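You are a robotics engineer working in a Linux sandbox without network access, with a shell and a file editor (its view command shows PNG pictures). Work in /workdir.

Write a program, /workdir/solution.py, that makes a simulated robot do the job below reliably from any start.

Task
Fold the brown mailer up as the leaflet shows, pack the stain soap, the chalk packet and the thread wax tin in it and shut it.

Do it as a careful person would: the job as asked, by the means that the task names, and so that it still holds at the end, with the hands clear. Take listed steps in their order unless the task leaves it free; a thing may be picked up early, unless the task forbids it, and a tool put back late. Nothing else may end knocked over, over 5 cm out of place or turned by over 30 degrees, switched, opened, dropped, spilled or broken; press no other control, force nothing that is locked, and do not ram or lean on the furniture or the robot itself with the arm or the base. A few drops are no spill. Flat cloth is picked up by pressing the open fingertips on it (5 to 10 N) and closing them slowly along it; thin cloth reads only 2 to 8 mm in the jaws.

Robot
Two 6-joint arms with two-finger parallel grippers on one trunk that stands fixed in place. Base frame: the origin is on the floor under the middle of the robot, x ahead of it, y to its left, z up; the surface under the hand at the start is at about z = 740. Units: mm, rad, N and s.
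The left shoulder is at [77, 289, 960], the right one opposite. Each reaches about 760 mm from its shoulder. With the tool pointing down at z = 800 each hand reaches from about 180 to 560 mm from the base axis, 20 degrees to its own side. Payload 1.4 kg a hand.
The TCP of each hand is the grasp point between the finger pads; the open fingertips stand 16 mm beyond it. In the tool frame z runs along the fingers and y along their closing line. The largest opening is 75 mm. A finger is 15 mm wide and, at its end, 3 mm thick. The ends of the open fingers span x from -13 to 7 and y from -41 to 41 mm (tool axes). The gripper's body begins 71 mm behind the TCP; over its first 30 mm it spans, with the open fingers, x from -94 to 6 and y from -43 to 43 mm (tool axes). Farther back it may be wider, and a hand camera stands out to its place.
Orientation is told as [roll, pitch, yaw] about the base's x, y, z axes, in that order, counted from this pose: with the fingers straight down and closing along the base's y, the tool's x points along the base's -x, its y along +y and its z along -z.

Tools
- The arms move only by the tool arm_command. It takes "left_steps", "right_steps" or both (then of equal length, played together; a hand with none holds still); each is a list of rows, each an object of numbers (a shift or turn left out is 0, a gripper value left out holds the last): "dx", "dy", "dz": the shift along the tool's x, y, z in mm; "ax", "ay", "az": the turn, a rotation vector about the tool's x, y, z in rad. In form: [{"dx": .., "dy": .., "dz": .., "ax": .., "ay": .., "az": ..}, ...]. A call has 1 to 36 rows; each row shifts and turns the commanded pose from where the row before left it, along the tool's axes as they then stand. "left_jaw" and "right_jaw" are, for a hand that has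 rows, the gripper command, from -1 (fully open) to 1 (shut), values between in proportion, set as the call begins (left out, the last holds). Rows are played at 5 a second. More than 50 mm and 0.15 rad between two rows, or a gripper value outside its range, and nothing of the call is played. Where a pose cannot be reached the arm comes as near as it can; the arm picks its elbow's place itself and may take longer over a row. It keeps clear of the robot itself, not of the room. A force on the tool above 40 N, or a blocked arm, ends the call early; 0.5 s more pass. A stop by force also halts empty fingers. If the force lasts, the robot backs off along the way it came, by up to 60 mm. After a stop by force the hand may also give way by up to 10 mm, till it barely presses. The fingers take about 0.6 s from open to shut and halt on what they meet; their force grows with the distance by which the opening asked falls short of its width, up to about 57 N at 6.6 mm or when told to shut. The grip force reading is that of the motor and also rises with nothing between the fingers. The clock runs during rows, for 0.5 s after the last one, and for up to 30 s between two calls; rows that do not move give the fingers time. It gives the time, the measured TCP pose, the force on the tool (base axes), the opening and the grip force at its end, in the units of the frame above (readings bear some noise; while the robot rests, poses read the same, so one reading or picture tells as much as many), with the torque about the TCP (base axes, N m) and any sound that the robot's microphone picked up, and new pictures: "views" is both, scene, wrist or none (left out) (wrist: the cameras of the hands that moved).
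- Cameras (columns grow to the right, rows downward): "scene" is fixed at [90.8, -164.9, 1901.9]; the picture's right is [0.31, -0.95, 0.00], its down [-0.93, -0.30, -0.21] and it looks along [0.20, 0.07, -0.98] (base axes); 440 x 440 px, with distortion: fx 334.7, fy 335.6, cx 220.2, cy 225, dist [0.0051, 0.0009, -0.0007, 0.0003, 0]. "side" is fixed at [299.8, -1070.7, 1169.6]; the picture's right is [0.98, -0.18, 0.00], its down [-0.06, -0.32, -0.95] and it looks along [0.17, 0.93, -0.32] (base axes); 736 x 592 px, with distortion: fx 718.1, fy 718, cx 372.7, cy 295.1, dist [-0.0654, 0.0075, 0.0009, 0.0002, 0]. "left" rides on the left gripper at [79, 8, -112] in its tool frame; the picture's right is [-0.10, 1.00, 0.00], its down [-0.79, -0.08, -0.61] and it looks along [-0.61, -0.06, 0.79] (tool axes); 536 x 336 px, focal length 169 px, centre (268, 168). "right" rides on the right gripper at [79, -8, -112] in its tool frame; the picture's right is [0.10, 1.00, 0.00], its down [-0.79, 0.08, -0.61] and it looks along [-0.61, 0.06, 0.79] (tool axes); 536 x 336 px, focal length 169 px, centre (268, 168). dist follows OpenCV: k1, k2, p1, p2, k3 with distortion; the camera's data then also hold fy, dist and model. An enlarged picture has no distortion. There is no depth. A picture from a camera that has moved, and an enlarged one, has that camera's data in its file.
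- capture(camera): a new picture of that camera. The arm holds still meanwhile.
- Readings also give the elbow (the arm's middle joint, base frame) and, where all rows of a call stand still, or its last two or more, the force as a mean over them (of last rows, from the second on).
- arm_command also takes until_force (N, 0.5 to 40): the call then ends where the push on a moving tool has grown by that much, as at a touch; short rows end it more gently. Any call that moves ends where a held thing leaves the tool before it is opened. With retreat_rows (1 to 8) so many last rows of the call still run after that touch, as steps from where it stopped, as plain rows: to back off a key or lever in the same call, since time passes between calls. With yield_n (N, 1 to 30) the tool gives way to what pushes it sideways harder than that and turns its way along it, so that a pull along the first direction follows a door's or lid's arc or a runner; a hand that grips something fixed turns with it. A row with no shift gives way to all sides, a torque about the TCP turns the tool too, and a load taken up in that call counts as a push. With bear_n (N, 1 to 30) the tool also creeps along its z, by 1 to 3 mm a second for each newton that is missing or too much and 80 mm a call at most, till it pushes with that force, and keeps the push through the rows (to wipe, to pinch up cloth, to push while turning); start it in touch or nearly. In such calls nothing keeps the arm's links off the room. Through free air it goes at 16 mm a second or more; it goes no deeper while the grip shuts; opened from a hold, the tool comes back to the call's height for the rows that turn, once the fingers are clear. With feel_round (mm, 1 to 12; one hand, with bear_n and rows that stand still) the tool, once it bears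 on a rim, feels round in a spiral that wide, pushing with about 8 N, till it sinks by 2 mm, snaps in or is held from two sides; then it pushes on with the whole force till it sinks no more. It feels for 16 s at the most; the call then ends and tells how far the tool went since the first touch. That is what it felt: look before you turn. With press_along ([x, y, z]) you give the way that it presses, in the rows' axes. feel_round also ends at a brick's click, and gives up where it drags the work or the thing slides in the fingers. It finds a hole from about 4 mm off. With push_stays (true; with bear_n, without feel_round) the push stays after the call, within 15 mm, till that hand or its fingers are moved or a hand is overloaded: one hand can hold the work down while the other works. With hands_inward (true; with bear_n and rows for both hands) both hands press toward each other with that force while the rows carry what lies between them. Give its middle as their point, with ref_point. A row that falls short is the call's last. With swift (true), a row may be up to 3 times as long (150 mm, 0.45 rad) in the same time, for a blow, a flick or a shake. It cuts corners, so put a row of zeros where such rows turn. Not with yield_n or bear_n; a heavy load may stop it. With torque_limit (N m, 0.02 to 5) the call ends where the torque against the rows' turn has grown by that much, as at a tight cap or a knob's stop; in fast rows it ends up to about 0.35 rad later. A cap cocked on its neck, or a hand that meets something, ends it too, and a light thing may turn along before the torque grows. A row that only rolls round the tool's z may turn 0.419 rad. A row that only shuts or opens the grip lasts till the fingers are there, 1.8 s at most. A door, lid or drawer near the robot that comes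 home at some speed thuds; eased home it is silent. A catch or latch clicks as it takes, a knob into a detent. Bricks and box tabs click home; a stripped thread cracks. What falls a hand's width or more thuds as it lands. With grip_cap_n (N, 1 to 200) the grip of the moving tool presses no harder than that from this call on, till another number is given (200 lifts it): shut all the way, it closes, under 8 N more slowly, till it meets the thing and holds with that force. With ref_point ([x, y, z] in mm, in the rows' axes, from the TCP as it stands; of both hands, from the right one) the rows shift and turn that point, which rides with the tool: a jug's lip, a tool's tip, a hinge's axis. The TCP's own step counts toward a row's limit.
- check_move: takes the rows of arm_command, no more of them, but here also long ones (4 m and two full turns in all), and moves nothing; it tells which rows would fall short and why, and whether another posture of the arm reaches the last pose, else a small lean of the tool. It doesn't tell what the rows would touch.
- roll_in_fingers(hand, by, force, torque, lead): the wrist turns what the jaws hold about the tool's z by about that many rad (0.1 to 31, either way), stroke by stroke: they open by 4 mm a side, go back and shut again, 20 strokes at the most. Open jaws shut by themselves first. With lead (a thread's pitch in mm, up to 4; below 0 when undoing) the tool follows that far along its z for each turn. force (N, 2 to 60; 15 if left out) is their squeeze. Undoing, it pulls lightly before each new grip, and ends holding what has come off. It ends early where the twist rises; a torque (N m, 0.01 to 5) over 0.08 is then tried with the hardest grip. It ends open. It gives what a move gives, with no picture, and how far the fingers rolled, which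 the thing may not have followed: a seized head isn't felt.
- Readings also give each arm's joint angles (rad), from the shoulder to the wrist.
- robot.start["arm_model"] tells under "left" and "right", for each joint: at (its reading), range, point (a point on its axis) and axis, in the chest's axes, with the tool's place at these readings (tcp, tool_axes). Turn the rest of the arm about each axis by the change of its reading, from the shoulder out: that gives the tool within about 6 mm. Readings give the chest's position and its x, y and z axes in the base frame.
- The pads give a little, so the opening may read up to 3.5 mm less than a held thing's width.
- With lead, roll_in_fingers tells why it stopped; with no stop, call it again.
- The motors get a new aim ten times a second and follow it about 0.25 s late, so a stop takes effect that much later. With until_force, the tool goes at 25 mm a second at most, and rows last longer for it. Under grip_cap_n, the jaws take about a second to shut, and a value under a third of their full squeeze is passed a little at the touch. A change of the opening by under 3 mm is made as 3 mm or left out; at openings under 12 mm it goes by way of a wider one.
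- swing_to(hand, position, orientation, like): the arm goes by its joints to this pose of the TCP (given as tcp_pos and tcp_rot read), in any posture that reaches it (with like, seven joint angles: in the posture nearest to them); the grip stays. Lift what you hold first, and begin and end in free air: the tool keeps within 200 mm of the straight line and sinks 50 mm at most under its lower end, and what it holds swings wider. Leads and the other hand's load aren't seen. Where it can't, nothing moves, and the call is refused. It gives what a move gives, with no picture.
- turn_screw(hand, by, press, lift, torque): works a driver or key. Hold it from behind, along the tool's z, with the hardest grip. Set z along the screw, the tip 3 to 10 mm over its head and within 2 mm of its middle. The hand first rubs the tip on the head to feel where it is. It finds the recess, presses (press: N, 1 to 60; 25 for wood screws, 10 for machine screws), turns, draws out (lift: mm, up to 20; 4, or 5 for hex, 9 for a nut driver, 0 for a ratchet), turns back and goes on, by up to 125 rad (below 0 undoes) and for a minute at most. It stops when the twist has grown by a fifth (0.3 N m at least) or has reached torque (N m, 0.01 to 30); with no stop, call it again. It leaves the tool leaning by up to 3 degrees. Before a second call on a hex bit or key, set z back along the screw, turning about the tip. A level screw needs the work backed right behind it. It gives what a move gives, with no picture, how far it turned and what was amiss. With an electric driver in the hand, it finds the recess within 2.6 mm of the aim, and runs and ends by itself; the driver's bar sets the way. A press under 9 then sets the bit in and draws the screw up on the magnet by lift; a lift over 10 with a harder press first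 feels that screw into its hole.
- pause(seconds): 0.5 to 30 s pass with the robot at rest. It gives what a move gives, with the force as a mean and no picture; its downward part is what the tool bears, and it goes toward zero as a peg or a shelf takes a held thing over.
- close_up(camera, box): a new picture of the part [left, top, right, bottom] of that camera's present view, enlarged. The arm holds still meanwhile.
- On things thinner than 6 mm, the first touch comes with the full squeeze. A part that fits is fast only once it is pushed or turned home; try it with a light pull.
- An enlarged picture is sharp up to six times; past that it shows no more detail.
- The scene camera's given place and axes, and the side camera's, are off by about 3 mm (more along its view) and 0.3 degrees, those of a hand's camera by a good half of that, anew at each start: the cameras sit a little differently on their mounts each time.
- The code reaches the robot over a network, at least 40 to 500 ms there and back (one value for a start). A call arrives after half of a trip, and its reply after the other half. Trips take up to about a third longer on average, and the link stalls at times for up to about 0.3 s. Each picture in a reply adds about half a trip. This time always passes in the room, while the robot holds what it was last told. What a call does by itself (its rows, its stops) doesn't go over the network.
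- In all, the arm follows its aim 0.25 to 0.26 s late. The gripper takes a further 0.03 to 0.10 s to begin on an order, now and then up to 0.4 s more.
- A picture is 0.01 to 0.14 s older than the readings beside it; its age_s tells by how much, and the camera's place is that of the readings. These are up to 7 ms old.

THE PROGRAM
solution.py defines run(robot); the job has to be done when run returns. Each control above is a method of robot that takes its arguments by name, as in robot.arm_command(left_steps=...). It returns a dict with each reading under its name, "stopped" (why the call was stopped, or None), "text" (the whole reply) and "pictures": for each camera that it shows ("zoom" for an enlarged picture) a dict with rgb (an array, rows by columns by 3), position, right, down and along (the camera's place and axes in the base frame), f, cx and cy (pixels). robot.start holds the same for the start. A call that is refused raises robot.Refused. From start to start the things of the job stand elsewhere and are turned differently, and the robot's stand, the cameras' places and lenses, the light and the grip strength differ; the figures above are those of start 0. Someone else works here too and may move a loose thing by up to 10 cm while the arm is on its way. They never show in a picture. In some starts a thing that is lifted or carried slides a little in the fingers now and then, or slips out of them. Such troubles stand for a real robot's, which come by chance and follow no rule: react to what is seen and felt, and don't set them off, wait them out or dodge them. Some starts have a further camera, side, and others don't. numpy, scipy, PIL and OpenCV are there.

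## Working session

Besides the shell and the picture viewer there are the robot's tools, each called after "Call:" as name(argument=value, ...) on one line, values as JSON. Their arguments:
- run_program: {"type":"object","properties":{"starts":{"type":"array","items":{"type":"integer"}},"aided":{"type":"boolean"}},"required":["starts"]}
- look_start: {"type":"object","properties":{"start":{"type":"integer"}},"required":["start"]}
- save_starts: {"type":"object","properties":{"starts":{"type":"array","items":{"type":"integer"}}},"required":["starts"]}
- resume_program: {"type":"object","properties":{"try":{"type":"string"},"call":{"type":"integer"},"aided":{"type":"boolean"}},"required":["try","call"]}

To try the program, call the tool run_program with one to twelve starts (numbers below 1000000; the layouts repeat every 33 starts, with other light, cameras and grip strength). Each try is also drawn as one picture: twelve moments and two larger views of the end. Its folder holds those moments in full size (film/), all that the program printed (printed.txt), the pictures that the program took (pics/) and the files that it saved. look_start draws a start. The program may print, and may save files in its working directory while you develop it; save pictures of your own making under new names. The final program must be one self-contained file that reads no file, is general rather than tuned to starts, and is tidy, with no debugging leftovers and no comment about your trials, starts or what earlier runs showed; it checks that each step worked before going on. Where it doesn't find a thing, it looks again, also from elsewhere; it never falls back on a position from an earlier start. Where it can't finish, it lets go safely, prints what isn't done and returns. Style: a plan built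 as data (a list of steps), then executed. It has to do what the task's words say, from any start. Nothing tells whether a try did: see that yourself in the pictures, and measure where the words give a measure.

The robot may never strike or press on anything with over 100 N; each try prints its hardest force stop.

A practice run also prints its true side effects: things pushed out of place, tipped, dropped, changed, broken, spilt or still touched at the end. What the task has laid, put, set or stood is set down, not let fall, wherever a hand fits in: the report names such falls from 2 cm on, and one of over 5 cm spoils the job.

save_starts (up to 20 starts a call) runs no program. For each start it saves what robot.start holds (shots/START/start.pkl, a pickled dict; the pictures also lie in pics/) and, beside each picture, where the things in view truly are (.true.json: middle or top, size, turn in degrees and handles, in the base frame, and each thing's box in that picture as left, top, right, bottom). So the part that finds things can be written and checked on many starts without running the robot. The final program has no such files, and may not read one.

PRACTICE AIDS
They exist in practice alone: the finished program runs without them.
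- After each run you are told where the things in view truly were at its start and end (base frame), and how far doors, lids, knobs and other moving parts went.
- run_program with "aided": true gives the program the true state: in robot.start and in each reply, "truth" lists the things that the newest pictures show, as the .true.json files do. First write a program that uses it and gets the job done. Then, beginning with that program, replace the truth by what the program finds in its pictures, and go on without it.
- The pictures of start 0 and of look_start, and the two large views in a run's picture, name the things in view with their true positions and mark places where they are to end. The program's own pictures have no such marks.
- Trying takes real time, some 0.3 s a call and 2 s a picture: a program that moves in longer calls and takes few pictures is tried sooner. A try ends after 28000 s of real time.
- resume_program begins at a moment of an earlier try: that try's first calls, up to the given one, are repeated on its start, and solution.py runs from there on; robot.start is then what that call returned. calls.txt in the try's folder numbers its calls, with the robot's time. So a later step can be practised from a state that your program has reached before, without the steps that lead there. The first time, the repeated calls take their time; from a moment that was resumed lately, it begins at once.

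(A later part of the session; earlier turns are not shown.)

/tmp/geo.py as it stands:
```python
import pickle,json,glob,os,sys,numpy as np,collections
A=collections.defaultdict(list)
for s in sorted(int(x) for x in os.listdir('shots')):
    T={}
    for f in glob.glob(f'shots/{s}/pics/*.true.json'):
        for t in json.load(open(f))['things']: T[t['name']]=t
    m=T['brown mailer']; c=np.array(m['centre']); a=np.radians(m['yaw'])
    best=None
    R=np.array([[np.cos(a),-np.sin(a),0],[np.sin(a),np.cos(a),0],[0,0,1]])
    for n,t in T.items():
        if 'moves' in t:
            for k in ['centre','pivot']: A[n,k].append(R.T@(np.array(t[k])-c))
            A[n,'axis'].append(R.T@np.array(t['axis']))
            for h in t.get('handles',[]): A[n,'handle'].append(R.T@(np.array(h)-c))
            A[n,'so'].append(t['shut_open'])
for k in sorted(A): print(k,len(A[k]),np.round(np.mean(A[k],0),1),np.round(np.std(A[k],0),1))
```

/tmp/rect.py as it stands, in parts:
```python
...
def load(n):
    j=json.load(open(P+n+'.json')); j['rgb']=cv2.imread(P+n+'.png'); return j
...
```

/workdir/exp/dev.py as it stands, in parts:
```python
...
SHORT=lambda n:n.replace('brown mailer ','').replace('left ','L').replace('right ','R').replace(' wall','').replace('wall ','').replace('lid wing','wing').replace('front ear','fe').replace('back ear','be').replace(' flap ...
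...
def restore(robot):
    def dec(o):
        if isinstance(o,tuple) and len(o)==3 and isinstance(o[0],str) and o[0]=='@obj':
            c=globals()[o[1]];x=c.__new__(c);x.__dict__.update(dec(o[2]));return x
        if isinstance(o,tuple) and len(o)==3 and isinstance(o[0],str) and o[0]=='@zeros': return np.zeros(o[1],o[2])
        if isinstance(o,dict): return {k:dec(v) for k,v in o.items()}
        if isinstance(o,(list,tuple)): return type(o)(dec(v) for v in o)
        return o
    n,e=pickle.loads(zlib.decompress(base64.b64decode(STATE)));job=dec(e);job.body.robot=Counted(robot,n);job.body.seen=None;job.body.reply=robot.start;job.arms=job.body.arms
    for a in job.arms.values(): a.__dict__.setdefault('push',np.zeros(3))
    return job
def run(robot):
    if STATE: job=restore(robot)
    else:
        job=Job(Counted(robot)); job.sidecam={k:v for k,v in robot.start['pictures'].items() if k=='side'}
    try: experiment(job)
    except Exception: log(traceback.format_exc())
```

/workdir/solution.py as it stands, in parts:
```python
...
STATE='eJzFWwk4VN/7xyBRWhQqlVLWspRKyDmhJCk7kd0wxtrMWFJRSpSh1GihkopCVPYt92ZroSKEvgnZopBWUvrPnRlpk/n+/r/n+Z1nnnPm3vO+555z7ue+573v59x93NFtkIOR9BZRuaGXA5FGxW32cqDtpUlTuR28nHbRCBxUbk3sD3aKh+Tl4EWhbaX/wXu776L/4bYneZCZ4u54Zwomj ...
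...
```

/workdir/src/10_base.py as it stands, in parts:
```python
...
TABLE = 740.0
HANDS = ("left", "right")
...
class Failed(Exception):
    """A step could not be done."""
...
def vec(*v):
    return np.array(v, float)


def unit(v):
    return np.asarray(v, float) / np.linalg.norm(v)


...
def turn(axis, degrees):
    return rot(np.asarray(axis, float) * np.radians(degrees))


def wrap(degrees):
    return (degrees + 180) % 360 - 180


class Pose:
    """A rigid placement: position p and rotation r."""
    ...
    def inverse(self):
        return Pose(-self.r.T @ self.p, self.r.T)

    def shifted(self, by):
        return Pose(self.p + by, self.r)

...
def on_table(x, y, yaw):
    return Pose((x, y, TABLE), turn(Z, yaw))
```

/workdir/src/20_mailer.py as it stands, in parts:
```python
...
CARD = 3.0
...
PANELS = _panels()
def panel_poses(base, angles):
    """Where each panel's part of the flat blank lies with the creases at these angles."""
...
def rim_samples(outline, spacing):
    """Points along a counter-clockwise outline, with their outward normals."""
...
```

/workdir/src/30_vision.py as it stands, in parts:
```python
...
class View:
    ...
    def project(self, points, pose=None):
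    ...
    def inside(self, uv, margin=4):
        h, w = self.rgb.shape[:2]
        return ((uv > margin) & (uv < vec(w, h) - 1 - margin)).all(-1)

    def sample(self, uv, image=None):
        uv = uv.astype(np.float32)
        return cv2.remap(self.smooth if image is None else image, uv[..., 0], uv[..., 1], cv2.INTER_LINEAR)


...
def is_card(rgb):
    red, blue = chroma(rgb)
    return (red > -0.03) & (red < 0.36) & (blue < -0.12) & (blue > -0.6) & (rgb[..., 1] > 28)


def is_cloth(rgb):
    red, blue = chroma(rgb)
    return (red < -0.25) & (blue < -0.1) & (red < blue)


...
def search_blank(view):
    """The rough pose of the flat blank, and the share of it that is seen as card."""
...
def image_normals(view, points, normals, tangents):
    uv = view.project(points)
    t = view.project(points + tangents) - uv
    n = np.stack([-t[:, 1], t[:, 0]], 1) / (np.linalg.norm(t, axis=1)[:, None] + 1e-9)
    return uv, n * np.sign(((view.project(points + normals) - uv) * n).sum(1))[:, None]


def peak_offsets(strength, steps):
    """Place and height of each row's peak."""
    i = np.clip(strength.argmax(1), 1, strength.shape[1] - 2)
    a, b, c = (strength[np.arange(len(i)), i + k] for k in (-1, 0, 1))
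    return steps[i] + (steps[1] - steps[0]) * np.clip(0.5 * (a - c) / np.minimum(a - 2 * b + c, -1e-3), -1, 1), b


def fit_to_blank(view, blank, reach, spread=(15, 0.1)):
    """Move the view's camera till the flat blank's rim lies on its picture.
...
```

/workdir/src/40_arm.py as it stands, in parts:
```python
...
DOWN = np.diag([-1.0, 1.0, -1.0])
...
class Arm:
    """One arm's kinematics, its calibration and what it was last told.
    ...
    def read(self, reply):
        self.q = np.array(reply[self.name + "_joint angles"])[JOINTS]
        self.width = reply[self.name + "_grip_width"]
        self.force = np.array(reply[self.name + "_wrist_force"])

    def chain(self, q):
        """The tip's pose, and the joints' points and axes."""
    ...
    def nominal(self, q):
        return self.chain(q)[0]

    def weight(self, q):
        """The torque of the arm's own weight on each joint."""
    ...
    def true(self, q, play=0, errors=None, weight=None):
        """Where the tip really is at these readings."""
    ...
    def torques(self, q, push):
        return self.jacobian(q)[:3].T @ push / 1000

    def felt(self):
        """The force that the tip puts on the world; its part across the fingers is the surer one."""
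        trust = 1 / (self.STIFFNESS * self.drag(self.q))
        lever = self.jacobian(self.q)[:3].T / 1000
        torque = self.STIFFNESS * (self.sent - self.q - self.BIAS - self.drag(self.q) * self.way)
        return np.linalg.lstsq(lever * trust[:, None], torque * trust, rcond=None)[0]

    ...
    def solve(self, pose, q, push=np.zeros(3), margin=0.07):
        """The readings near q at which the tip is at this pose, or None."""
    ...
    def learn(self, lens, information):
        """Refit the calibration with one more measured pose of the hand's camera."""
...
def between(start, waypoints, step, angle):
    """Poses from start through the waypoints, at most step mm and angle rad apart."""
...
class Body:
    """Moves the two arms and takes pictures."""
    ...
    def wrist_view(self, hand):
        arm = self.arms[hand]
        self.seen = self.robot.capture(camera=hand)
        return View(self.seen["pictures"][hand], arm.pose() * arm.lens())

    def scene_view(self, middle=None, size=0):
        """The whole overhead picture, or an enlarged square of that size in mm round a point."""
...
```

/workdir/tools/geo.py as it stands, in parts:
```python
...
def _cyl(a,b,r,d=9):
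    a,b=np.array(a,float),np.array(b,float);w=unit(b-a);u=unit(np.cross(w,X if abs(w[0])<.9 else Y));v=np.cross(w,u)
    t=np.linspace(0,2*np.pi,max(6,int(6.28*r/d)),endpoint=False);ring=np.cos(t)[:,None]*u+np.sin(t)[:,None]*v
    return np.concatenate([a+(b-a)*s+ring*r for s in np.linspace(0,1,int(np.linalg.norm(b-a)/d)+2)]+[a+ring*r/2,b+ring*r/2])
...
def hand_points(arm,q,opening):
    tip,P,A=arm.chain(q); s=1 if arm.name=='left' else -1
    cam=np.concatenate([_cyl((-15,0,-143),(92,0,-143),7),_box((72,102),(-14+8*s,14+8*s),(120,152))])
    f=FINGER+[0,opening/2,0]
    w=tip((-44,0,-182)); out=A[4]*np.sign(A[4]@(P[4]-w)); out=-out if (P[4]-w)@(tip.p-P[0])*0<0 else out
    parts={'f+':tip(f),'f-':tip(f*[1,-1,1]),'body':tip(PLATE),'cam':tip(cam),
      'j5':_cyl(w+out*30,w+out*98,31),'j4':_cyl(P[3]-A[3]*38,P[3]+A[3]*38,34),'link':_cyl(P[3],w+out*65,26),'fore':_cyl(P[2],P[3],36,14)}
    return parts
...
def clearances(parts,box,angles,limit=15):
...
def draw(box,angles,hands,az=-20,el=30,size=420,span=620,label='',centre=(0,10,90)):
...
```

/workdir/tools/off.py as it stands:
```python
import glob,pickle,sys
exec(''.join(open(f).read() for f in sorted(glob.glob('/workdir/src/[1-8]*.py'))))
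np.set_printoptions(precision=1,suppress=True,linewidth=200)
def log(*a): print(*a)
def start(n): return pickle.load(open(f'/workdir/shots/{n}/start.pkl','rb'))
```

```bash
cd /workdir && cat >> src/30_vision.py <<'E'


RIMS = {name: rim_samples(panel[3], 5) for name, panel in PANELS.items()}


def corners(name, pose, height):
    return pose([(x, y, height) for x, y in PANELS[name][3]])


def silhouette(view, poses):
    mask = np.zeros(view.rgb.shape[:2], np.uint8)
    for name, pose in poses.items():
        for height in (0, CARD / 2, CARD):
            uv = np.clip(view.project(corners(name, pose, height)), -4000, 4000)
            cv2.fillPoly(mask, [np.round(uv * 16).astype(np.int32)], 1, shift=4)
    return mask


def outline_points(view, poses):
    """The points of the panels' rims that bound the mailer's picture: panel -> (points, picture normals)."""
    mask, found = silhouette(view, poses), {}
    for name, (points, normals) in RIMS.items():
        pose = poses[name]
        uv, n = image_normals(view, pose(points), normals @ pose.r.T, np.cross(normals, Z) @ pose.r.T)
        upper = view.project(pose(points + CARD * Z))
        top = ((upper - uv) * n).sum(1) > 0
        uv = np.where(top[:, None], upper, uv)
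        free = view.inside(uv) & ~view.sample(uv[:, None] + vec(2.5, 5)[:, None] * n[:, None], mask).any(1)
        if free.any():
            found[name] = ((points + top[:, None] * CARD * Z)[free], n[free])
    return found


def border_offsets(view, uv, n, span):
    """How far along the normals card meets cloth, and where it does so at all."""
    steps = np.arange(-span - 3, span + 3.01, 0.5)
    profile = view.sample(uv[:, None] + steps[None, :, None] * n[:, None])
    border = is_card(profile[:, :-12]) & is_cloth(profile[:, 12:])
    offset, height = peak_offsets((profile[:, 5:-7, 0] - profile[:, 7:-5, 0]) * border, steps[6:-6])
    return offset, (height > 5) & view.inside(uv)


def fit_mailer(view, box, angles, loose=(), reach=18):
    """Move the mailer, and turn its loose creases, till its outline lies on the picture."""
    def state(x):
        return on_table(*x[:3]), {**angles, **dict(zip(loose, x[3:]))}

    x = first = np.r_[box.p[:2], box.yaw, [angles.get(name, 0) for name in loose]]
    for span in [r for r in (40, 28, 18, 12, 8, 5, 3, 2) if r <= reach]:
        rim = outline_points(view, panel_poses(*state(x)))
        n = np.concatenate([normals for _, normals in rim.values()])

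        def places(x):
            poses = panel_poses(*state(x))
            return view.project(np.concatenate([poses[name](points) for name, (points, _) in rim.items()]))

        uv = places(x)
        offset, ok = border_offsets(view, uv, n, span)
        found = uv + offset[:, None] * n
        fit = least_squares(lambda x: np.r_[((places(x) - found) * n).sum(1)[ok], (x - first) / 20], x,
                            loss="cauchy", f_scale=max(0.5, span / 5), max_nfev=8)
        x = fit.x
    return (*state(x), (np.abs(fit.fun[:ok.sum()]) < 1).sum() / len(ok))
E
cat > src/50_job.py <<'E'


# ---------------------------------------------------------------- the job

def facing(yaw, lean=0, towards=0):
    """A tool orientation: fingers down and turned by yaw, then leant so that the tips lead towards an azimuth."""
    return turn(turn(Z, towards) @ -Y, lean) @ turn(Z, yaw) @ DOWN


def pointing(lean_x, lean_y, camera):
    """A tool orientation whose tips lead by these angles along x and y, with the hand's camera towards a direction."""
    z = unit((np.tan(np.radians(lean_x)), np.tan(np.radians(lean_y)), -1))
    y = unit(np.cross(z, camera))
    return np.c_[np.cross(y, z), y, z]


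def own(hand):
    return 1 if hand == "left" else -1


def other(hand):
    return HANDS[hand == "left"]


def natural(hand, point, least=20):
    """The pose in which a hand reaches a point most easily."""
    out = point[:2] - (60, 300 * own(hand))
    azimuth = np.degrees(np.arctan2(out[1], out[0]))
    return Pose(point, facing(azimuth, max(least, (np.linalg.norm(out) - 440) / 4.5), azimuth))


MIDDLE = vec(0, 55, 0)


def press_spots():
    """Places on the flat blank where a fingertip can press."""
    polygons = [np.array(p[3], np.float32) for p in PANELS.values()]
    return np.array([(x, y, CARD) for x in range(-225, 226, 15) for y in range(-112, 300, 15)
                     if max(cv2.pointPolygonTest(g, (x, y), True) for g in polygons) > 14])


def slide_path(start, goal, turning):
    """Poses of the blank while it turns about its middle and that middle goes straight."""
    a, b = start(MIDDLE), goal(MIDDLE)
    n = int(max(abs(turning) / 4, np.linalg.norm(b - a) / 10)) + 1
    return [on_table(*(a + (b - a) * t)[:2], start.yaw + turning * t) * Pose(-MIDDLE) for t in np.arange(n + 1) / n]


class Job:
    def __init__(self, robot):
        self.body = Body(robot)
        self.arms = self.body.arms
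        self.box, self.shape, self.edge = None, {}, 0

    # ---- looking

    def park(self, hands=HANDS):
        self.body.move({h: [Pose((250, 400 * own(h), 950), facing(0))] for h in hands}, step=40, angle=0.13)

    def find_blank(self):
        rough, share = search_blank(self.body.scene_view())
        view = self.body.scene_view(rough((0, 90, 0)), 640)
        given = view.pose
        fit_to_blank(view, rough, 12)
        seen = given * view.pose.inverse() * rough
        middle = seen((0, 60, 0))
        middle = given.p + (middle - given.p) * (TABLE - given.p[2]) / (middle[2] - given.p[2])
        self.box = on_table(*(middle - turn(Z, seen.yaw) @ vec(0, 60, 0))[:2], seen.yaw)
        view.pose = given
        agree, _ = fit_to_blank(view, self.box, 5, (4, 0.005))
        self.body.overhead = view.pose

    def calibrate(self):
        views = [(330, 200, 900, 0, 10, -30), (360, 120, 830, -70, 10, -60), (300, 90, 850, -120, 25, -90),
                 (400, 60, 820, 20, 35, 0), (380, 0, 830, -40, 35, -100), (280, 60, 820, 40, 5, 0),
                 (380, 180, 810, -20, 25, -120)]
        for h in HANDS:
            s, arm = own(h), self.arms[h]
            for x, y, z, yaw, lean, towards in views:
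                self.body.move({h: [Pose((x, s * y, z), facing(s * yaw, lean, s * towards))]}, step=40, angle=0.13, rest=2)
                view = self.body.wrist_view(h)
                agree, information = fit_to_blank(view, self.box, 25 if len(arm.sightings) < 3 else 12)
                if agree > 50:
                    arm.learn(view.pose, information)
            self.park([h])

    def locate(self, loose=(), reach=18):
        view = self.body.scene_view(self.box((0, 50, 30)), 620)
        self.box, self.shape, share = fit_mailer(view, self.box, self.shape, loose, reach)
        return share

    # ---- sliding the flat blank

    def slide(self, goal, turning):
        """Press on the flat blank with both hands and take it as far towards the goal as they reach."""
        path, spots = slide_path(self.box, goal, turning), press_spots()
        tracks = np.array([pose(spots) for pose in path])
        room = {}
        for h in HANDS:
            out = np.linalg.norm(tracks[..., :2] - (60, 300 * own(h)), axis=-1)
            room[h] = np.minimum.reduce([580 - out, out - 250, tracks[..., 0] - max(self.edge + 25, 285)])
        apart = np.linalg.norm(spots[:, None] - spots, axis=-1) - 220
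        across = tracks[:, :, None, 1] - tracks[:, None, :, 1] - 180
        margin = np.minimum(np.minimum(room["left"][:, :, None], room["right"][:, None]), np.minimum(apart, across))
        margin = np.minimum.accumulate(margin)
        last = int((margin.max((1, 2)) >= 0).sum()) - 1
        if last < 1:
            raise Failed("the blank is out of reach")
        chosen = np.unravel_index(margin[last].argmax(), apart.shape)
        ways = {h: tracks[:last + 1, i] for h, i in zip(HANDS, chosen)}
        self.body.move({h: [natural(h, w[0] + 70 * Z)] for h, w in ways.items()}, jaws=dict.fromkeys(HANDS, 0),
                       step=40, angle=0.13)
        self.body.move({h: [natural(h, w[0] + 10 * Z), (natural(h, w[0]), -10 * Z)] for h, w in ways.items()}, step=12)
        self.body.move({h: [(natural(h, p), -10 * Z + 5 * unit(d)) for p, d in zip(w, np.gradient(w, axis=0))]
                        for h, w in ways.items()}, step=12)
        self.body.move({h: [(natural(h, w[-1]), -8 * Z), natural(h, w[-1] + 5 * Z), natural(h, w[-1] + 70 * Z)]
                        for h, w in ways.items()})
        self.box = path[last]

    # ---- folding

    def tip(self, point, r, finger=(0, 0, 0), force=(0, 0, 0)):
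        """The waypoint that puts a fingertip at a point with a force, all in the mailer's frame."""
        return self.box * Pose(point, r) * Pose(-np.asarray(finger)), self.box.r @ force

    def against(self, panel, spot, angles, r, finger, across=0, along=0):
        """The waypoint that pushes a spot of a panel's outer face, across the panel and along it towards its crease."""
        pose = panel_poses(Pose(), {**self.shape, **angles})[panel]
        point = pose(spot)
        point[2] = max(point[2], 0)
        return self.tip(point, r, finger, pose.r @ (across * Z + along * np.cross(PANELS[panel][2], -Z)))

    def hold(self, hand, point, r, force=22):
        point = vec(*point, CARD)
        self.body.move({hand: [self.tip(point - 90 * r[:, 2], r)]}, jaws={hand: 0}, step=40, angle=0.13)
        self.body.move({hand: [self.tip(point + 20 * Z, r), self.tip(point + 4 * Z, r),
                               self.tip(point, r, force=-force * Z)]}, step=15)

    def withdraw(self, hand, by=90):
        pose = self.arms[hand].goal
        self.body.move({hand: [pose, pose.shifted(12 * Z), pose.shifted(12 * Z - by * pose.r[:, 2])]})

    def catch(self, hand, edge, inward, r, finger, push=5):
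        """Set a fingertip on the table outside a panel's edge and slide it up against the edge."""
        arm, edge = self.arms[hand], vec(*edge, 0)
        for gap in (5, 8, 11):
            start = edge - gap * inward
            self.body.move({hand: [self.tip(start + 25 * Z, r, finger), self.tip(start + 8 * Z, r, finger)]}, step=15)
            self.body.move({hand: [self.tip(start, r, finger), self.tip(start, r, finger, -4 * Z)]}, step=3)
            landed = self.box.inverse()(arm.pose()(finger))
            goal = landed + inward * ((edge - landed) @ inward)
            self.body.move({hand: [self.tip(landed, r, finger, 1.5 * inward - 4 * Z),
                                   self.tip(goal, r, finger, 0.6 * push * inward - 4 * Z),
                                   self.tip(goal, r, finger, push * inward - 4 * Z)]}, step=2, rest=1)
            caught = self.box.inverse()(arm.pose()(finger))
            log("  land", landed, "catch", caught, "felt", self.box.r.T @ arm.felt())
            if (edge - landed) @ inward > -1 and (caught - edge) @ inward < 6 and caught[2] - landed[2] < 2:
                return
            self.body.move({hand: [self.tip(caught + 10 * Z, r, finger)]})
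        raise Failed("a fingertip did not catch the card's edge")
E
python3 - <<'E'
s=open('/workdir/exp/dev.py').read()
s=s.replace("    for a in job.arms.values(): a.__dict__.setdefault('push',np.zeros(3))\n","    for a in job.arms.values(): a.__dict__.setdefault('push',np.zeros(3))\n    job.__dict__.setdefault('shape',{}); job.__dict__.setdefault('edge',0)\n")
s=s.replace("def run(robot):",'''LONG={SHORT('brown mailer '+n):n for n in []}
for _n in PANELS: LONG[_n.replace('left ','L').replace('right ','R').replace('front ear','fe').replace('back ear','be')]=_n
def believe(job,A):
    job.shape.update({LONG[k]:v for k,v in A.items() if k in LONG})
def run(robot):''')
open('/workdir/exp/dev.py','w').write(s)
s=open('/workdir/tools/geo.py').read()
s=s.replace("'fore':_cyl(P[2],P[3],36,14)}","'fore':_cyl(P[2]+(P[3]-P[2])*.3+np.cross(unit(P[3]-P[2]),A[3])*35*np.sign(np.cross(P[3]-P[2],A[3])[2]),P[3],34,14)}")
s+='''
_L,_x=pickle.load(open('/workdir/tools/spheres.pkl','rb')); _S=_x[:-8].reshape(-1,4)
def spheres(arm,q):
    tip,P,ax=arm.chain(q); up=-tip.r[:,2];rad=ax[4]*np.sign(ax[4]@(P[4]-P[5])); side=ax[3]; fw=unit(P[3]-P[2])
    F=[tip,Pose(P[5],np.c_[rad,np.cross(up,rad),up]),Pose(P[3],np.c_[rad,side,np.cross(rad,side)]),Pose(P[3],np.c_[fw,side,np.cross(fw,side)])]
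    return np.array([F[l](s[:3]) for l,s in zip(_L,_S)])
def self_gaps(arms,qs):
    a,b=(spheres(arms[h],qs[h]) for h in HANDS); r=_S[:,3]; bx,z0,z1,tx,tr,tz,ex,ey=_x[-8:]; out=[(np.linalg.norm(a[:,None]-b,axis=-1)-r[:,None]-r).min()]
    for p in (a,b):
        d=np.stack([p[:,0]-bx,np.abs(p[:,1])-ey,np.maximum(z0-p[:,2],p[:,2]-z1)],-1)
        out.append((np.minimum(np.linalg.norm(np.maximum(d,0),axis=-1)+np.minimum(d.max(-1),0),np.hypot(p[:,0]-tx,p[:,1]*ex/100)-tr)-r).min())
    return np.array(out)
'''
open('/workdir/tools/geo.py','w').write(s)
E
cat > dry.py <<'E'
#!/usr/bin/env python3
"""dry.py EXP [x y yaw] : run exp's dry(job) with ideal arms; report self-avoid gaps and clearances; draw v/d.png"""
import os,sys,traceback
os.chdir('/workdir'); exec(open('tools/off.py').read()); exec(open('exp/dev.py').read()); STATE=None
def log(*a): pass
exec(open('tools/geo.py').read())
class Fake:
    start=start(14); n=0
    def pause(s,**k): return s.start
job=Job(Fake()); job.box=on_table(*map(float,sys.argv[2:5])) if len(sys.argv)>4 else None
DRY=True; EXPECT={}; KEEP=[]; OPEN={h:75 for h in HANDS}; IMS=[]; LIM=float(os.environ.get('LIM',8)); AZ=float(os.environ.get('AZ',-20)); EL=float(os.environ.get('EL',30)); TAG=['']; QUIET=[False]
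_against=Job.against
def against(self,panel,spot,angles,*a,**k):
    w=_against(self,panel,spot,angles,*a,**k); EXPECT[id(w[0])]={**self.shape,**angles}; KEEP.append(w); return w
Job.against=against
def expect(w,**angles):
    EXPECT[id(w[0])]={**job.shape,**{LONG[k]:v for k,v in angles.items()}}; KEEP.append(w); return w
NOW=[None]
def move(self,ways,step=25,angle=.1,jaws=None,**o):
    OPEN.update(jaws or {}); tracks={}
    for h,W in ways.items():
        a=self.arms[h]; T=tracks[h]=[]; pose,push,q=a.goal,a.push,a.aim; A0=NOW[0] or dict(job.shape)
        for w in W:
            g,f=w if isinstance(w,tuple) else (w,np.zeros(3)); A1=EXPECT.get(id(g)); P=between(pose,[g],max(step,15),angle)
            for i,p in enumerate(P):
                t=(i+1)/len(P); F=push+(f-push)*t; q2=a.solve(p,q,F)
                if q2 is None:
                    q2=a.solve(p,q,F,margin=-1); print('   !! UNREACHABLE',h,TAG[0],job.box.inverse()(p.p),None if q2 is None else np.degrees(q2))
                q=q if q2 is None else q2
                T.append((q,q+a.torques(q,F)/a.STIFFNESS,None if A1 is None else {k:A0.get(k,0)*(1-t)+A1.get(k,0)*t for k in PANELS}))
            pose,push=g,f; A0=A1 or A0
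        a.goal,a.push=pose,push
    worst=np.full(3,999.); C={}; J=99
    for i in range(max(map(len,tracks.values()))):
        S={h:tracks[h][min(i,len(tracks[h])-1)] if h in tracks else (self.arms[h].aim,self.arms[h].sent,None) for h in HANDS}
        worst=np.minimum(worst,self_gaps(self.arms,{h:S[h][1] for h in HANDS})); A={}
        for h in tracks:
            if S[h][2]: A.update({k:v for k,v in S[h][2].items() if abs(v-job.shape.get(k,0))>1e-6}); NOW[0]=S[h][2]
        A={**job.shape,**A} if any(S[h][2] for h in tracks) else (NOW[0] or job.shape)
        if any(S[h][2] for h in tracks): NOW[0]=A
        for h in HANDS:
            a=self.arms[h]
            if h in tracks: J=min(J,np.degrees(np.minimum(S[h][1]-a.low,a.high-S[h][1]).min()))
            for k,g in clearances(parts(h,S[h][0]),job.box,A,LIM).items():
                if h in tracks or NOW[0]: C[(h[0],)+k]=min(g,C.get((h[0],)+k,99))
    for h in tracks: a=self.arms[h]; a.q=a.aim=tracks[h][-1][0]; a.sent=tracks[h][-1][1]
    if not QUIET[0]: print(f'{TAG[0]:9s}',''.join(h[0] for h in ways),'arms %.0f body %.0f J %.0f |'%(worst[0],worst[1:].min(),J),' '.join(f"{h}:{p}/{SHORT(n)}={g:.0f}" for (h,p,n),g in C.items()))
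    TAG[0]=''
def parts(h,q):
    a=job.arms[h]; fix=a.true(q,weight=a.weight(q)-a.torques(q,a.push))*a.nominal(q).inverse(); return {k:fix(v) for k,v in hand_points(a,q,OPEN[h]).items()}
Body.move=move
Body.grip=lambda s,h,o,**k:OPEN.update({h:o})
Body.settle=lambda *a,**k:None
Arm.pose=lambda s:s.goal if hasattr(s,'goal') else s.true(s.q)
def truth(job,tag='',*a,**k):
    IMS.append(draw(job.box,NOW[0] or job.shape,[parts(h,job.arms[h].aim) for h in HANDS],AZ,EL,size=380,label=tag)); print('--',tag); return {}
zoom=lambda job,tag,*a,**k:truth(job,tag)
def believe(job,A,**want): job.shape.update({LONG[k]:v for k,v in want.items()}); NOW[0]=None
where=lambda *a,**k:None
checkpoint=lambda *a:None
Job.locate=lambda *a,**k:1
exec(open(f'exp/{sys.argv[1]}.py').read())
QUIET[0]=True; _b=job.box; job.box=on_table(2000,0,0); job.park(); job.box=_b; QUIET[0]=False
try: dry(job)
except Exception: traceback.print_exc()
if IMS:
    while len(IMS)%4: IMS.append(IMS[0]*0)
    cv2.imwrite('v/d.png',np.vstack([np.hstack(IMS[i:i+4]) for i in range(0,len(IMS),4)]))
E
chmod +x dry.py; sed -i 's/^def believe(job,A):/DRY=False\ndef expect(w,**k): return w\ndef believe(job,A,**want):\n    job.shape.update({LONG[k]:v for k,v in want.items()})/' exp/dev.py
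cat > exp/walls.py <<'E'
def front_wall(job):
    b=job.body;h='right';X0=-30
    job.hold('left',(X0,22),pointing(20,-25,-X),25)
    finger=vec(0,-15,0); r=pointing(8,6,-X)
    b.move({h:[job.tip((X0-10,-145,80),r,finger)]},jaws={h:30},step=40,angle=.13)
    job.catch(h,(X0,-130.5),Y,r,finger)
    E=lambda a,ac,al,out=0:job.against('front',(X0,-132-out,0),{'front':a},r,finger,ac,al)
    b.move({h:[job.tip((X0,-131,0),r,finger,(0,9,-4))]})
    b.move({h:[E(4,2,9),E(14,3,9),E(30,4,7)]},step=2)
    b.move({h:[E(30,0,0),E(5,0,0,10)]},step=8); believe(job,truth(job,'set',side=False),front=6)
    r=pointing(8,25,-X)
    def U(a,F=4.5,pre=3):
        s=8+max(0,min(a,90)-60)/5; k=np.radians(min(a-65,0))
        return job.against('front',(X0,-130.5+s*np.cos(k),s*np.sin(k)),{'front':a},r,finger,F,pre)
    b.move({h:[job.tip((X0,-138,0),r,finger,-2*Z),U(6,0,1),U(8,1.5,5),U(20,4,5),U(35,4.5,3)]},step=3)
    b.move({h:[U(a,4.5,2) for a in range(45,86,10)]},step=8); truth(job,'at85',side=False)
    b.move({h:[U(a,0,0) for a in range(85,30,-10)]},step=10); believe(job,{},front=42)
    job.withdraw('left',30); job.hold('left',(X0,110),pointing(15,-30,-X),18)
    b.move({h:[U(a,4,2.5) for a in range(50,151,10)]},step=8); truth(job,'at150',side=False)
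    b.robot.pause(seconds=10)
    b.move({h:[U(a,0,0) for a in range(140,59,-10)]},step=10); believe(job,{},front=83)
    job.withdraw(h); job.withdraw('left'); believe(job,truth(job,'front'))
def back_wall(job):
    b=job.body;h='left';X0=20
    job.hold('right',(185,-5),pointing(10,30,-X-Y),18)
    finger=vec(0,20,0)
    R=lambda a:pointing(np.interp(a,[0,90],[10,15]),np.interp(a,[0,40,90,140],[-10,-15,-35,-50]),-X)
    b.move({h:[job.tip((X0,335,80),R(0),finger)]},jaws={h:40},step=40,angle=.13)
    job.catch(h,(X0,313),-Y,R(0),finger,4)
    def U(a,F,pre):
        s=np.interp(a,[0,45,65,100],[0,0,14,22]); k=np.radians(min(a-np.interp(a,[0,40,90,140],[80,75,55,40]),0))
        return job.against('tuck',(X0,313-s*np.cos(k),s*np.sin(k)),{'back':a},R(a),finger,F,pre)
    b.move({h:[U(1,.5,4.5),U(5,1,4.5),U(10,1.2,4),U(15,1.3,3.5),U(25,1.3,2.5)]},step=5); truth(job,'b25')
    b.move({h:[U(a,1.3,np.interp(a,[25,60],[2.5,.5])) for a in range(30,91,5)]},step=12); truth(job,'b90')
    b.move({h:[U(a,1.3,.5) for a in range(95,141,5)]},step=12); truth(job,'b140')
    b.robot.pause(seconds=10)
    b.move({h:[U(a,0,0) for a in range(135,69,-5)]},step=20); believe(job,{},back=83)
    job.withdraw(h,50); job.withdraw('right'); believe(job,truth(job,'back'))
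def dry(job):
    front_wall(job); back_wall(job); job.park()
def experiment(job):
    job.edge=180
    for i in range(2):
        goal=on_table(400,-50,0); job.slide(goal,wrap(goal.yaw-job.box.yaw)); job.park(); log(job.locate(reach=40),job.box.p,job.box.yaw); truth(job,'slid')
        if np.linalg.norm(job.box.p-goal.p)<20: break
    checkpoint(job,'slid'); front_wall(job); checkpoint(job,'front'); back_wall(job); job.park(); believe(job,truth(job,'end')); log(job.locate(),job.box.p,job.box.yaw); checkpoint(job,'walls')
E
AZ=-70 ./dry.py walls 400 -50 0
```

```text
          l arms 319 body -3 J 19 | 
          l arms 295 body 2 J 54 | l:f+/floor=0 l:f+/table=0 l:f-/floor=0 l:f-/table=1
          r arms 148 body 18 J 21 | 
          r arms 137 body -1 J 55 | r:f+/front=7 r:f-/front=6 r:f-/table=7
          r arms 133 body 18 J 57 | r:f+/front=0 r:f+/table=2 r:f-/front=4 r:f-/table=-1
          r arms 121 body 18 J 57 | r:f+/front=0 r:f+/table=2 r:f-/front=0 r:f-/table=-1
          r arms 108 body 18 J 58 | r:f+/front=0 r:f+/table=2 r:f-/front=1 r:f-/table=-1
          r arms 137 body 9 J 57 | l:f+/floor=0 l:f+/table=0 l:f-/floor=0 l:f-/table=1 r:f+/front=0 r:f+/table=6 r:f-/front=1 r:f-/table=3
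          r arms 130 body 16 J 57 | l:f+/floor=0 l:f+/table=0 l:f-/floor=0 l:f-/table=1 r:f-/front=1 r:f+/front=2 r:f-/table=6
-- set
          r arms 126 body 17 J 52 | r:f+/front=1 r:f-/table=-3 l:f+/floor=0 l:f+/table=0 l:f-/floor=0 l:f-/table=1 r:f-/front=0
          r arms 61 body -2 J 56 | l:f+/floor=0 l:f+/table=0 l:f-/floor=0 l:f-/table=1 r:f-/front=0
-- at85
          r arms 86 body -0 J 54 | l:f+/floor=0 l:f+/table=0 l:f-/floor=0 l:f-/table=1 r:f-/front=0
          l arms 73 body -3 J 58 | l:f+/floor=0 l:f+/table=0 l:f-/floor=0 l:f-/table=1
          l arms 116 body 1 J 45 | 
          l arms 174 body 1 J 46 | l:f+/back=0 l:f+/table=1 l:f-/back=0 l:f-/table=2
          r arms 78 body -2 J 55 | l:f+/back=0 l:f+/table=1 l:f-/back=0 l:f-/table=2 r:f-/front=0
-- at150
          r arms 95 body -1 J 57 | l:f+/back=0 l:f+/table=1 l:f-/back=0 l:f-/table=2 r:f-/front=0
          r arms 154 body 3 J 44 | l:f+/back=0 l:f+/table=1 l:f-/back=0 l:f-/table=2 r:f-/front=0
          l arms 166 body -2 J 47 | l:f+/back=0 l:f+/table=1 l:f-/back=0 l:f-/table=2
-- front
          r arms 219 body 17 J 32 | 
   !! UNREACHABLE right  [185.  -5.  23.] None
          r arms 208 body 17 J 18 | r:f-/Rinner=0 r:f+/Router=6 r:f+/Rtop=0 r:f+/Rinner=0 r:f+/table=0 r:f-/Router=8 r:f-/Rtop=1 r:f-/table=-0
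          l arms 229 body 19 J 50 | 
          l arms 262 body 7 J 53 | l:f+/tuck=6 l:f+/table=7
          l arms 257 body 53 J 64 | l:f+/tuck=4 l:f+/table=-1 l:f-/tuck=3 l:f-/table=6
          l arms 243 body 53 J 64 | l:f+/tuck=0 l:f+/table=-2 l:f-/tuck=2 l:f-/table=5
          l arms 267 body 8 J 48 | l:f+/tuck=0 l:f+/table=3 l:f-/tuck=3 r:f+/Router=6 r:f+/Rtop=0 r:f+/Rinner=0 r:f+/table=0 r:f-/Router=8 r:f-/Rtop=1 r:f-/Rinner=0 r:f-/table=-0
-- b25
          l arms 132 body 59 J 35 | l:f+/tuck=0 r:f+/Router=6 r:f+/Rtop=0 r:f+/Rinner=0 r:f+/table=0 r:f-/Router=8 r:f-/Rtop=1 r:f-/Rinner=0 r:f-/table=-0
-- b90
          l arms 1 body 59 J 44 | l:f+/tuck=0 r:f+/Router=6 r:f+/Rtop=0 r:f+/Rinner=0 r:f+/table=0 r:f-/Router=8 r:f-/Rtop=1 r:f-/Rinner=0 r:f-/table=-0 r:body/Rwing=0 r:f+/Rwing=7
-- b140
          l arms 18 body 59 J 35 | l:f+/tuck=0 r:f+/Router=6 r:f+/Rtop=0 r:f+/Rinner=0 r:f+/table=0 r:f-/Router=8 r:f-/Rtop=1 r:f-/Rinner=0 r:f-/table=-0 r:body/Rwing=0
          l arms 215 body 59 J 22 | l:f+/tuck=0 r:f+/Router=6 r:f+/Rtop=0 r:f+/Rinner=0 r:f+/table=0 r:f-/Router=8 r:f-/Rtop=1 r:f-/Rinner=0 r:f-/table=-0
          r arms 229 body 87 J 18 | r:f+/Router=6 r:f+/Rtop=0 r:f+/Rinner=0 r:f+/table=0 r:f-/Router=8 r:f-/Rtop=1 r:f-/Rinner=0 r:f-/table=-0
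-- back
          lr arms 266 body 51 J 13 | 
```

View /workdir/v/d.png

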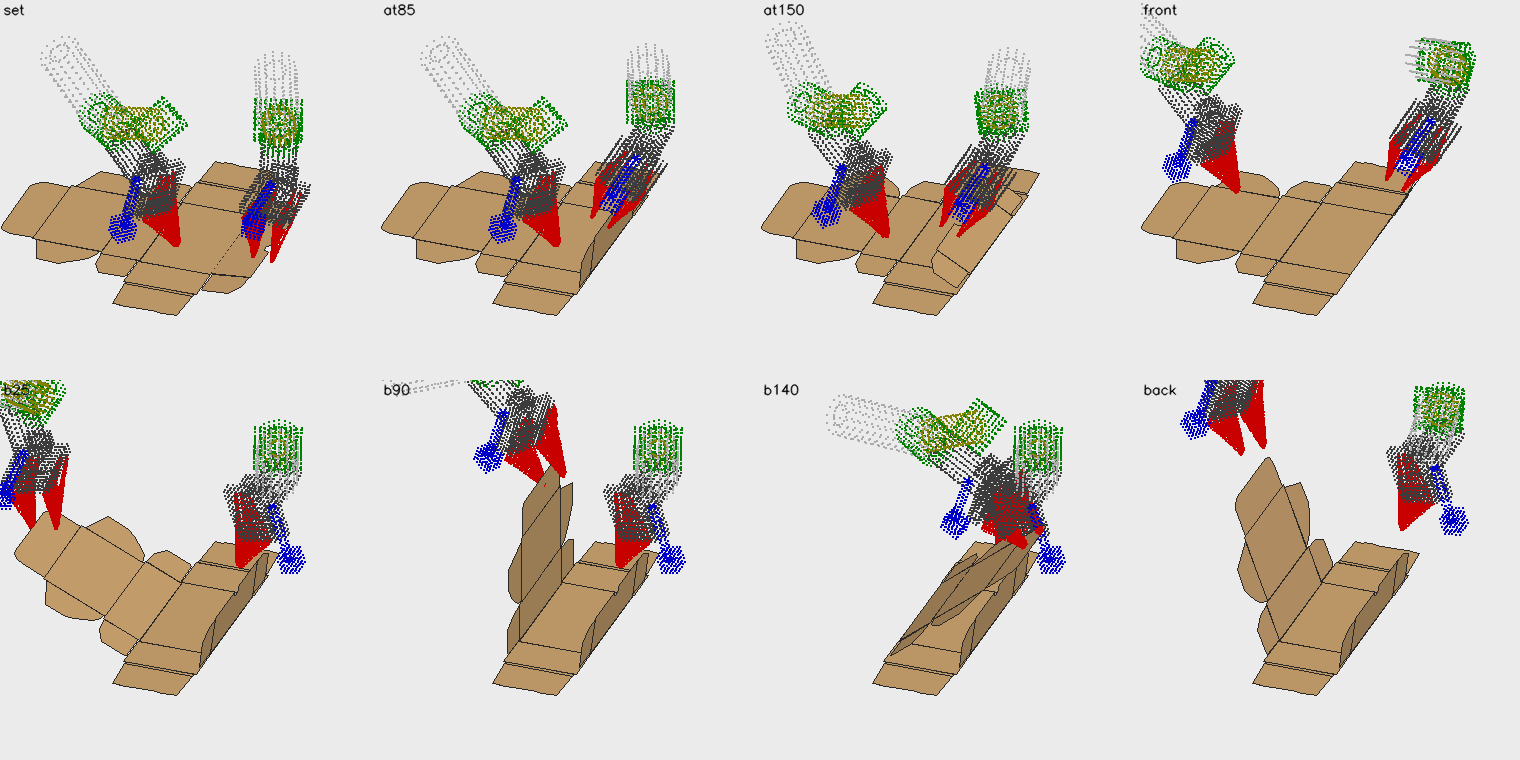

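```bash
cd /workdir && cat > /tmp/l.py <<'E'
exec(open('tools/off.py').read()); exec(open('tools/geo.py').read())
print(np.c_[_L,_S],_x[-8:])
S0=start(0);A={h:Arm(h,S0) for h in HANDS}
D=pickle.load(open('tools/col.pkl','rb'))
from scipy.spatial import cKDTree
rows=[]
for d in D:
    if 'body' in d[1]:
        P=hand_points(A[d[0]],d[2],75)
        best=[]
        for k,p in P.items():
            m=(p[:,2]>850)&(p[:,2]<940)
            if m.any(): best.append((p[m][:,0].min(),k,p[m][p[m][:,0].argmin()]))
        b=min(best,key=lambda t:t[0]) if best else None
        if b: rows.append(b)
print(len(rows),np.percentile([r[0] for r in rows],[1,10,25,50,75,90,99]))
import collections;print(collections.Counter(r[1] for r in rows))
for r in sorted(rows,key=lambda r:-r[0])[:8]: print(r)
rows=[]
for d in D:
    if 'other arm' in d[1]:
        P=hand_points(A[d[0]],d[2],75);Q=hand_points(A[HANDS[d[0]=='left']],d[3],75)
        t=cKDTree(np.concatenate(list(Q.values())));rows.append(min((t.query(p)[0].min(),k) for k,p in P.items()))
print(len(rows),np.percentile([r[0] for r in rows],[1,10,25,50,75,90,99]))
for k in ('f+','f-','body','cam','j5','j4','link','fore'):
    v=[r[0] for r in rows if r[1]==k]
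    if v: print(k,len(v),np.percentile(v,[10,50,90]))
E
python3 /tmp/l.py
```

```text
[[   0.    -1.9   25.4  -34.    11.9]
 [   0.   -12.8    5.1  -58.5   12.1]
 [   0.    13.3   15.8   -5.5   10.1]
 [   0.   -41.     9.3 -123.    10.5]
 [   0.   125.7  -12.  -111.7    9.2]
 [   0.    62.3   -1.7 -141.7   10.2]
 [   0.  -129.   -67.2 -100.8    6. ]
 [   0.    30.7   58.4 -147.7    6.5]
 [   0.    12.2 -105.6 -126.3    7.3]
 [   0.   -93.6   36.2 -108.1    9.4]
 [   0.   -59.1   -5.6  -81.5   13.1]
 [   1.     5.2  -23.4   -5.9    9.7]
 [   1.   -16.2   -1.1   23.    18.2]
 [   2.    79.6   -0.1  -73.4   29. ]
 [   2.    80.7   -2.2  -42.1   24.4]
 [   2.     9.    -0.9   -2.3   47.2]
 [   3.   -38.2   -0.2   -3.    30.6]
 [   3.  -107.8   -0.3   32.4   34.2]
 [   3.  -240.3   -6.2   19.5   67.5]] [265.9 894.  881.3 -43.   28.7   0.  101.6 468. ]
367 [ 45.9  89.3 113.7 143.3 161.5 178.2 202.6]
Counter({'cam': 165, 'f-': 82, 'f+': 76, 'body': 43, 'j4': 1})
(np.float64(210.07388855908675), 'body', array([210.1, 146.3, 856.5]))
(np.float64(205.21758875382508), 'cam', array([ 205.2, -333.7,  851.4]))
(np.float64(203.5628968586748), 'f+', array([203.6, 371.8, 938.8]))
(np.float64(202.64322763326612), 'body', array([202.6, -25. , 854.7]))
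(np.float64(202.61713900213775), 'body', array([ 202.6, -454.4,  853.4]))
(np.float64(199.81083386271163), 'f+', array([199.8, 394.7, 897.3]))
(np.float64(195.15827186883834), 'f+', array([195.2, 371.6, 937.3]))
(np.float64(193.5219875441528), 'body', array([193.5, 139.2, 878.7]))
493 [ 0.3  0.7  1.2  2.1  3.6  6.3 15.5]
f+ 60 [0.5 1.1 7.2]
f- 58 [0.4 1.2 6.8]
body 94 [0.7 1.7 5.5]
cam 38 [0.7 1.5 2.9]
j5 203 [1.2 2.7 6.3]
j4 26 [2.4 4.3 9.3]
link 12 [1.3 2.6 3.1]
fore 2 [3.5 3.8 4.2]
```

```bash
cd /workdir && python3 - <<'E'
s=open('tools/geo.py').read()
s=s[:s.index("_L,_x=pickle")]+'''from scipy.spatial import cKDTree
def self_gaps(arms,qs,opening={'left':40,'right':40}):
    a,b=(np.concatenate([v[::2] for v in hand_points(arms[h],qs[h],opening[h]).values()]) for h in HANDS); out=[cKDTree(a).query(b)[0].min()]
    for p in (a,b):
        d=np.stack([p[:,0]-135,np.abs(p[:,1])-470,np.maximum(875-p[:,2],p[:,2]-925)],-1)
        out.append(np.minimum(np.linalg.norm(np.maximum(d,0),axis=-1),np.where(p[:,2]<925,np.hypot(p[:,0],p[:,1])-90,999)).min())
    return np.array(out)
'''
open('tools/geo.py','w').write(s)
s=open('dry.py').read()
s=s.replace("{h:S[h][1] for h in HANDS}))","{h:S[h][1] for h in HANDS},OPEN))")
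s=s.replace("""if h in tracks or NOW[0]: C""","""if (h in tracks or NOW[0]) and not (k[0] in ('f+','f-') and h not in tracks and np.linalg.norm(a.push)>9 and k[1] in ('table','floor','left outer','right outer')): C""")
open('dry.py','w').write(s)
E
cat > exp/walls.py <<'E'
def back_wall(job):
    b=job.body;h='left';X0=-50
    job.hold('right',(75,-35),pointing(0,52,X),20)
    finger=vec(0,20,0)
    R=lambda a:pointing(np.interp(a,[0,90],[15,15]),np.interp(a,[0,40,90,140],[-10,-15,-35,-45]),-X)
    b.move({h:[job.tip((X0,335,80),R(0),finger)]},jaws={h:40},step=40,angle=.13)
    job.catch(h,(X0,313),-Y,R(0),finger,4)
    def U(a,F,pre):
        s=np.interp(a,[0,45,65,100],[0,0,14,25]); k=np.radians(min(a-np.interp(a,[0,40,90,140],[80,75,55,45]),0))
        return job.against('tuck',(X0,313-s*np.cos(k),s*np.sin(k)),{'back':a},R(a),finger,F,pre)
    b.move({h:[U(1,.5,4.5),U(5,1,4.5),U(10,1.2,4),U(15,1.3,3.5),U(25,1.3,2.5)]},step=5); truth(job,'b25')
    b.move({h:[U(a,1.3,np.interp(a,[25,60],[2.5,.5])) for a in range(30,91,5)]},step=12); truth(job,'b90')
    b.move({h:[U(a,1.3,.5) for a in range(95,141,5)]},step=12); truth(job,'b140')
    b.robot.pause(seconds=10)
    b.move({h:[U(a,0,0) for a in range(135,69,-5)]},step=20); believe(job,{},back=83)
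    job.withdraw(h,50); job.withdraw('right'); believe(job,truth(job,'back'))
def dry(job):
    back_wall(job); job.park()
def go(job,goal):
    for i in range(4):
        if np.linalg.norm(job.box.p-goal.p)<20 and abs(wrap(goal.yaw-job.box.yaw))<5: break
        job.slide(goal,wrap(goal.yaw-job.box.yaw)); want=job.box; job.park(); log(job.locate(reach=40),job.box.p,job.box.yaw,'wanted',want.p,want.yaw); truth(job,'slid')
def experiment(job):
    job.edge=180
    go(job,on_table(385,-30,-25))
    checkpoint(job,'slid'); back_wall(job); job.park(); believe(job,truth(job,'end')); log(job.locate(),job.box.p,job.box.yaw); checkpoint(job,'back')
E
AZ=-70 ./dry.py walls 385 -30 -25
```

```text
   !! UNREACHABLE right  [  71.3 -132.    72.2] [   7.5   10.8  156.9  -26.6   54.  -119.1]
   !! UNREACHABLE right  [  73.1 -118.9   65.3] [   7.3   16.   154.3  -27.6   50.8 -126.6]
   !! UNREACHABLE right  [  75.  -105.9   58.4] [   7.1   20.8  150.9  -27.    47.8 -134.5]
          r arms 518 body 78 J -17 | 
   !! UNREACHABLE right  [ 75.  -94.1  52.5] [   9.3   23.5  149.9  -30.2   49.1 -132.1]
   !! UNREACHABLE right  [ 75.  -82.3  46.6] [  11.4   26.1  148.6  -33.    50.4 -129.8]
   !! UNREACHABLE right  [ 75.  -70.5  40.7] [  13.5   28.6  147.1  -35.3   51.7 -127.8]
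   !! UNREACHABLE right  [ 75.  -58.6  34.8] [  15.4   31.1  145.5  -37.3   52.9 -125.9]
   !! UNREACHABLE right  [ 75.  -46.8  28.9] [  17.2   33.5  143.7  -39.    54.1 -124.2]
   !! UNREACHABLE right  [ 75. -35.  23.] [  18.9   35.8  141.7  -40.3   55.2 -122.6]
   !! UNREACHABLE right  [ 75. -35.  15.] [  18.9   37.9  141.4  -42.1   55.2 -122.6]
   !! UNREACHABLE right  [ 75. -35.   7.] [  18.9   40.1  141.1  -43.9   55.2 -122.6]
   !! UNREACHABLE right  [ 75. -35.   3.] [  18.9   41.5  141.1  -42.6   56.3 -122.6]
          r arms 471 body 93 J -14 | r:f+/floor=0 r:f+/table=1 r:f-/floor=0 r:f-/table=3
          l arms 429 body 93 J 20 | 
          l arms 404 body 93 J 46 | l:f+/tuck=6 l:f+/table=6
          l arms 401 body 93 J 58 | l:f+/tuck=5 l:f+/table=-2 l:f-/tuck=2 l:f-/table=5
          l arms 376 body 93 J 56 | l:f+/tuck=0 l:f+/table=-2 l:f-/tuck=2 l:f-/table=5
          l arms 400 body 93 J 41 | l:f+/tuck=0 l:f+/table=2 l:f-/tuck=3
-- b25
          l arms 207 body 93 J 22 | l:f+/tuck=0
-- b90
          l arms 44 body 83 J 29 | l:f+/tuck=0 r:j5/tuck=0 r:link/tuck=2
-- b140
          l arms 63 body 93 J 22 | l:f+/tuck=0 r:j5/tuck=0
          l arms 290 body 93 J 7 | l:f+/tuck=0
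   !! UNREACHABLE right  [ 75. -35.   3.] [  18.9   41.1  140.9  -44.8   55.2 -122.6]
   !! UNREACHABLE right  [ 75. -35.  15.] [  18.9   37.9  141.4  -42.1   55.2 -122.6]
   !! UNREACHABLE right  [ 75.  -52.7  28.9] [  16.3   33.1  144.5  -39.    53.5 -125. ]
   !! UNREACHABLE right  [ 75.  -70.5  42.7] [  13.5   28.   147.1  -34.8   51.7 -127.8]
   !! UNREACHABLE right  [ 75.  -88.2  56.6] [  10.4   22.8  149.2  -29.6   49.8 -130.9]
   !! UNREACHABLE right  [  75.  -105.9   70.4] [   7.1   17.3  150.6  -23.2   47.8 -134.5]
          r arms 283 body 104 J -17 | r:f+/floor=0 r:f+/table=1 r:f-/floor=0 r:f-/table=3
-- back
   !! UNREACHABLE right  [  73.1 -118.9   76.8] [   7.3   12.5  153.8  -23.7   50.8 -126.6]
   !! UNREACHABLE right  [  71.3 -132.    83.1] [   7.5    7.3  156.3  -22.5   54.  -119.1]
          lr arms 333 body 81 J -9 | 
```

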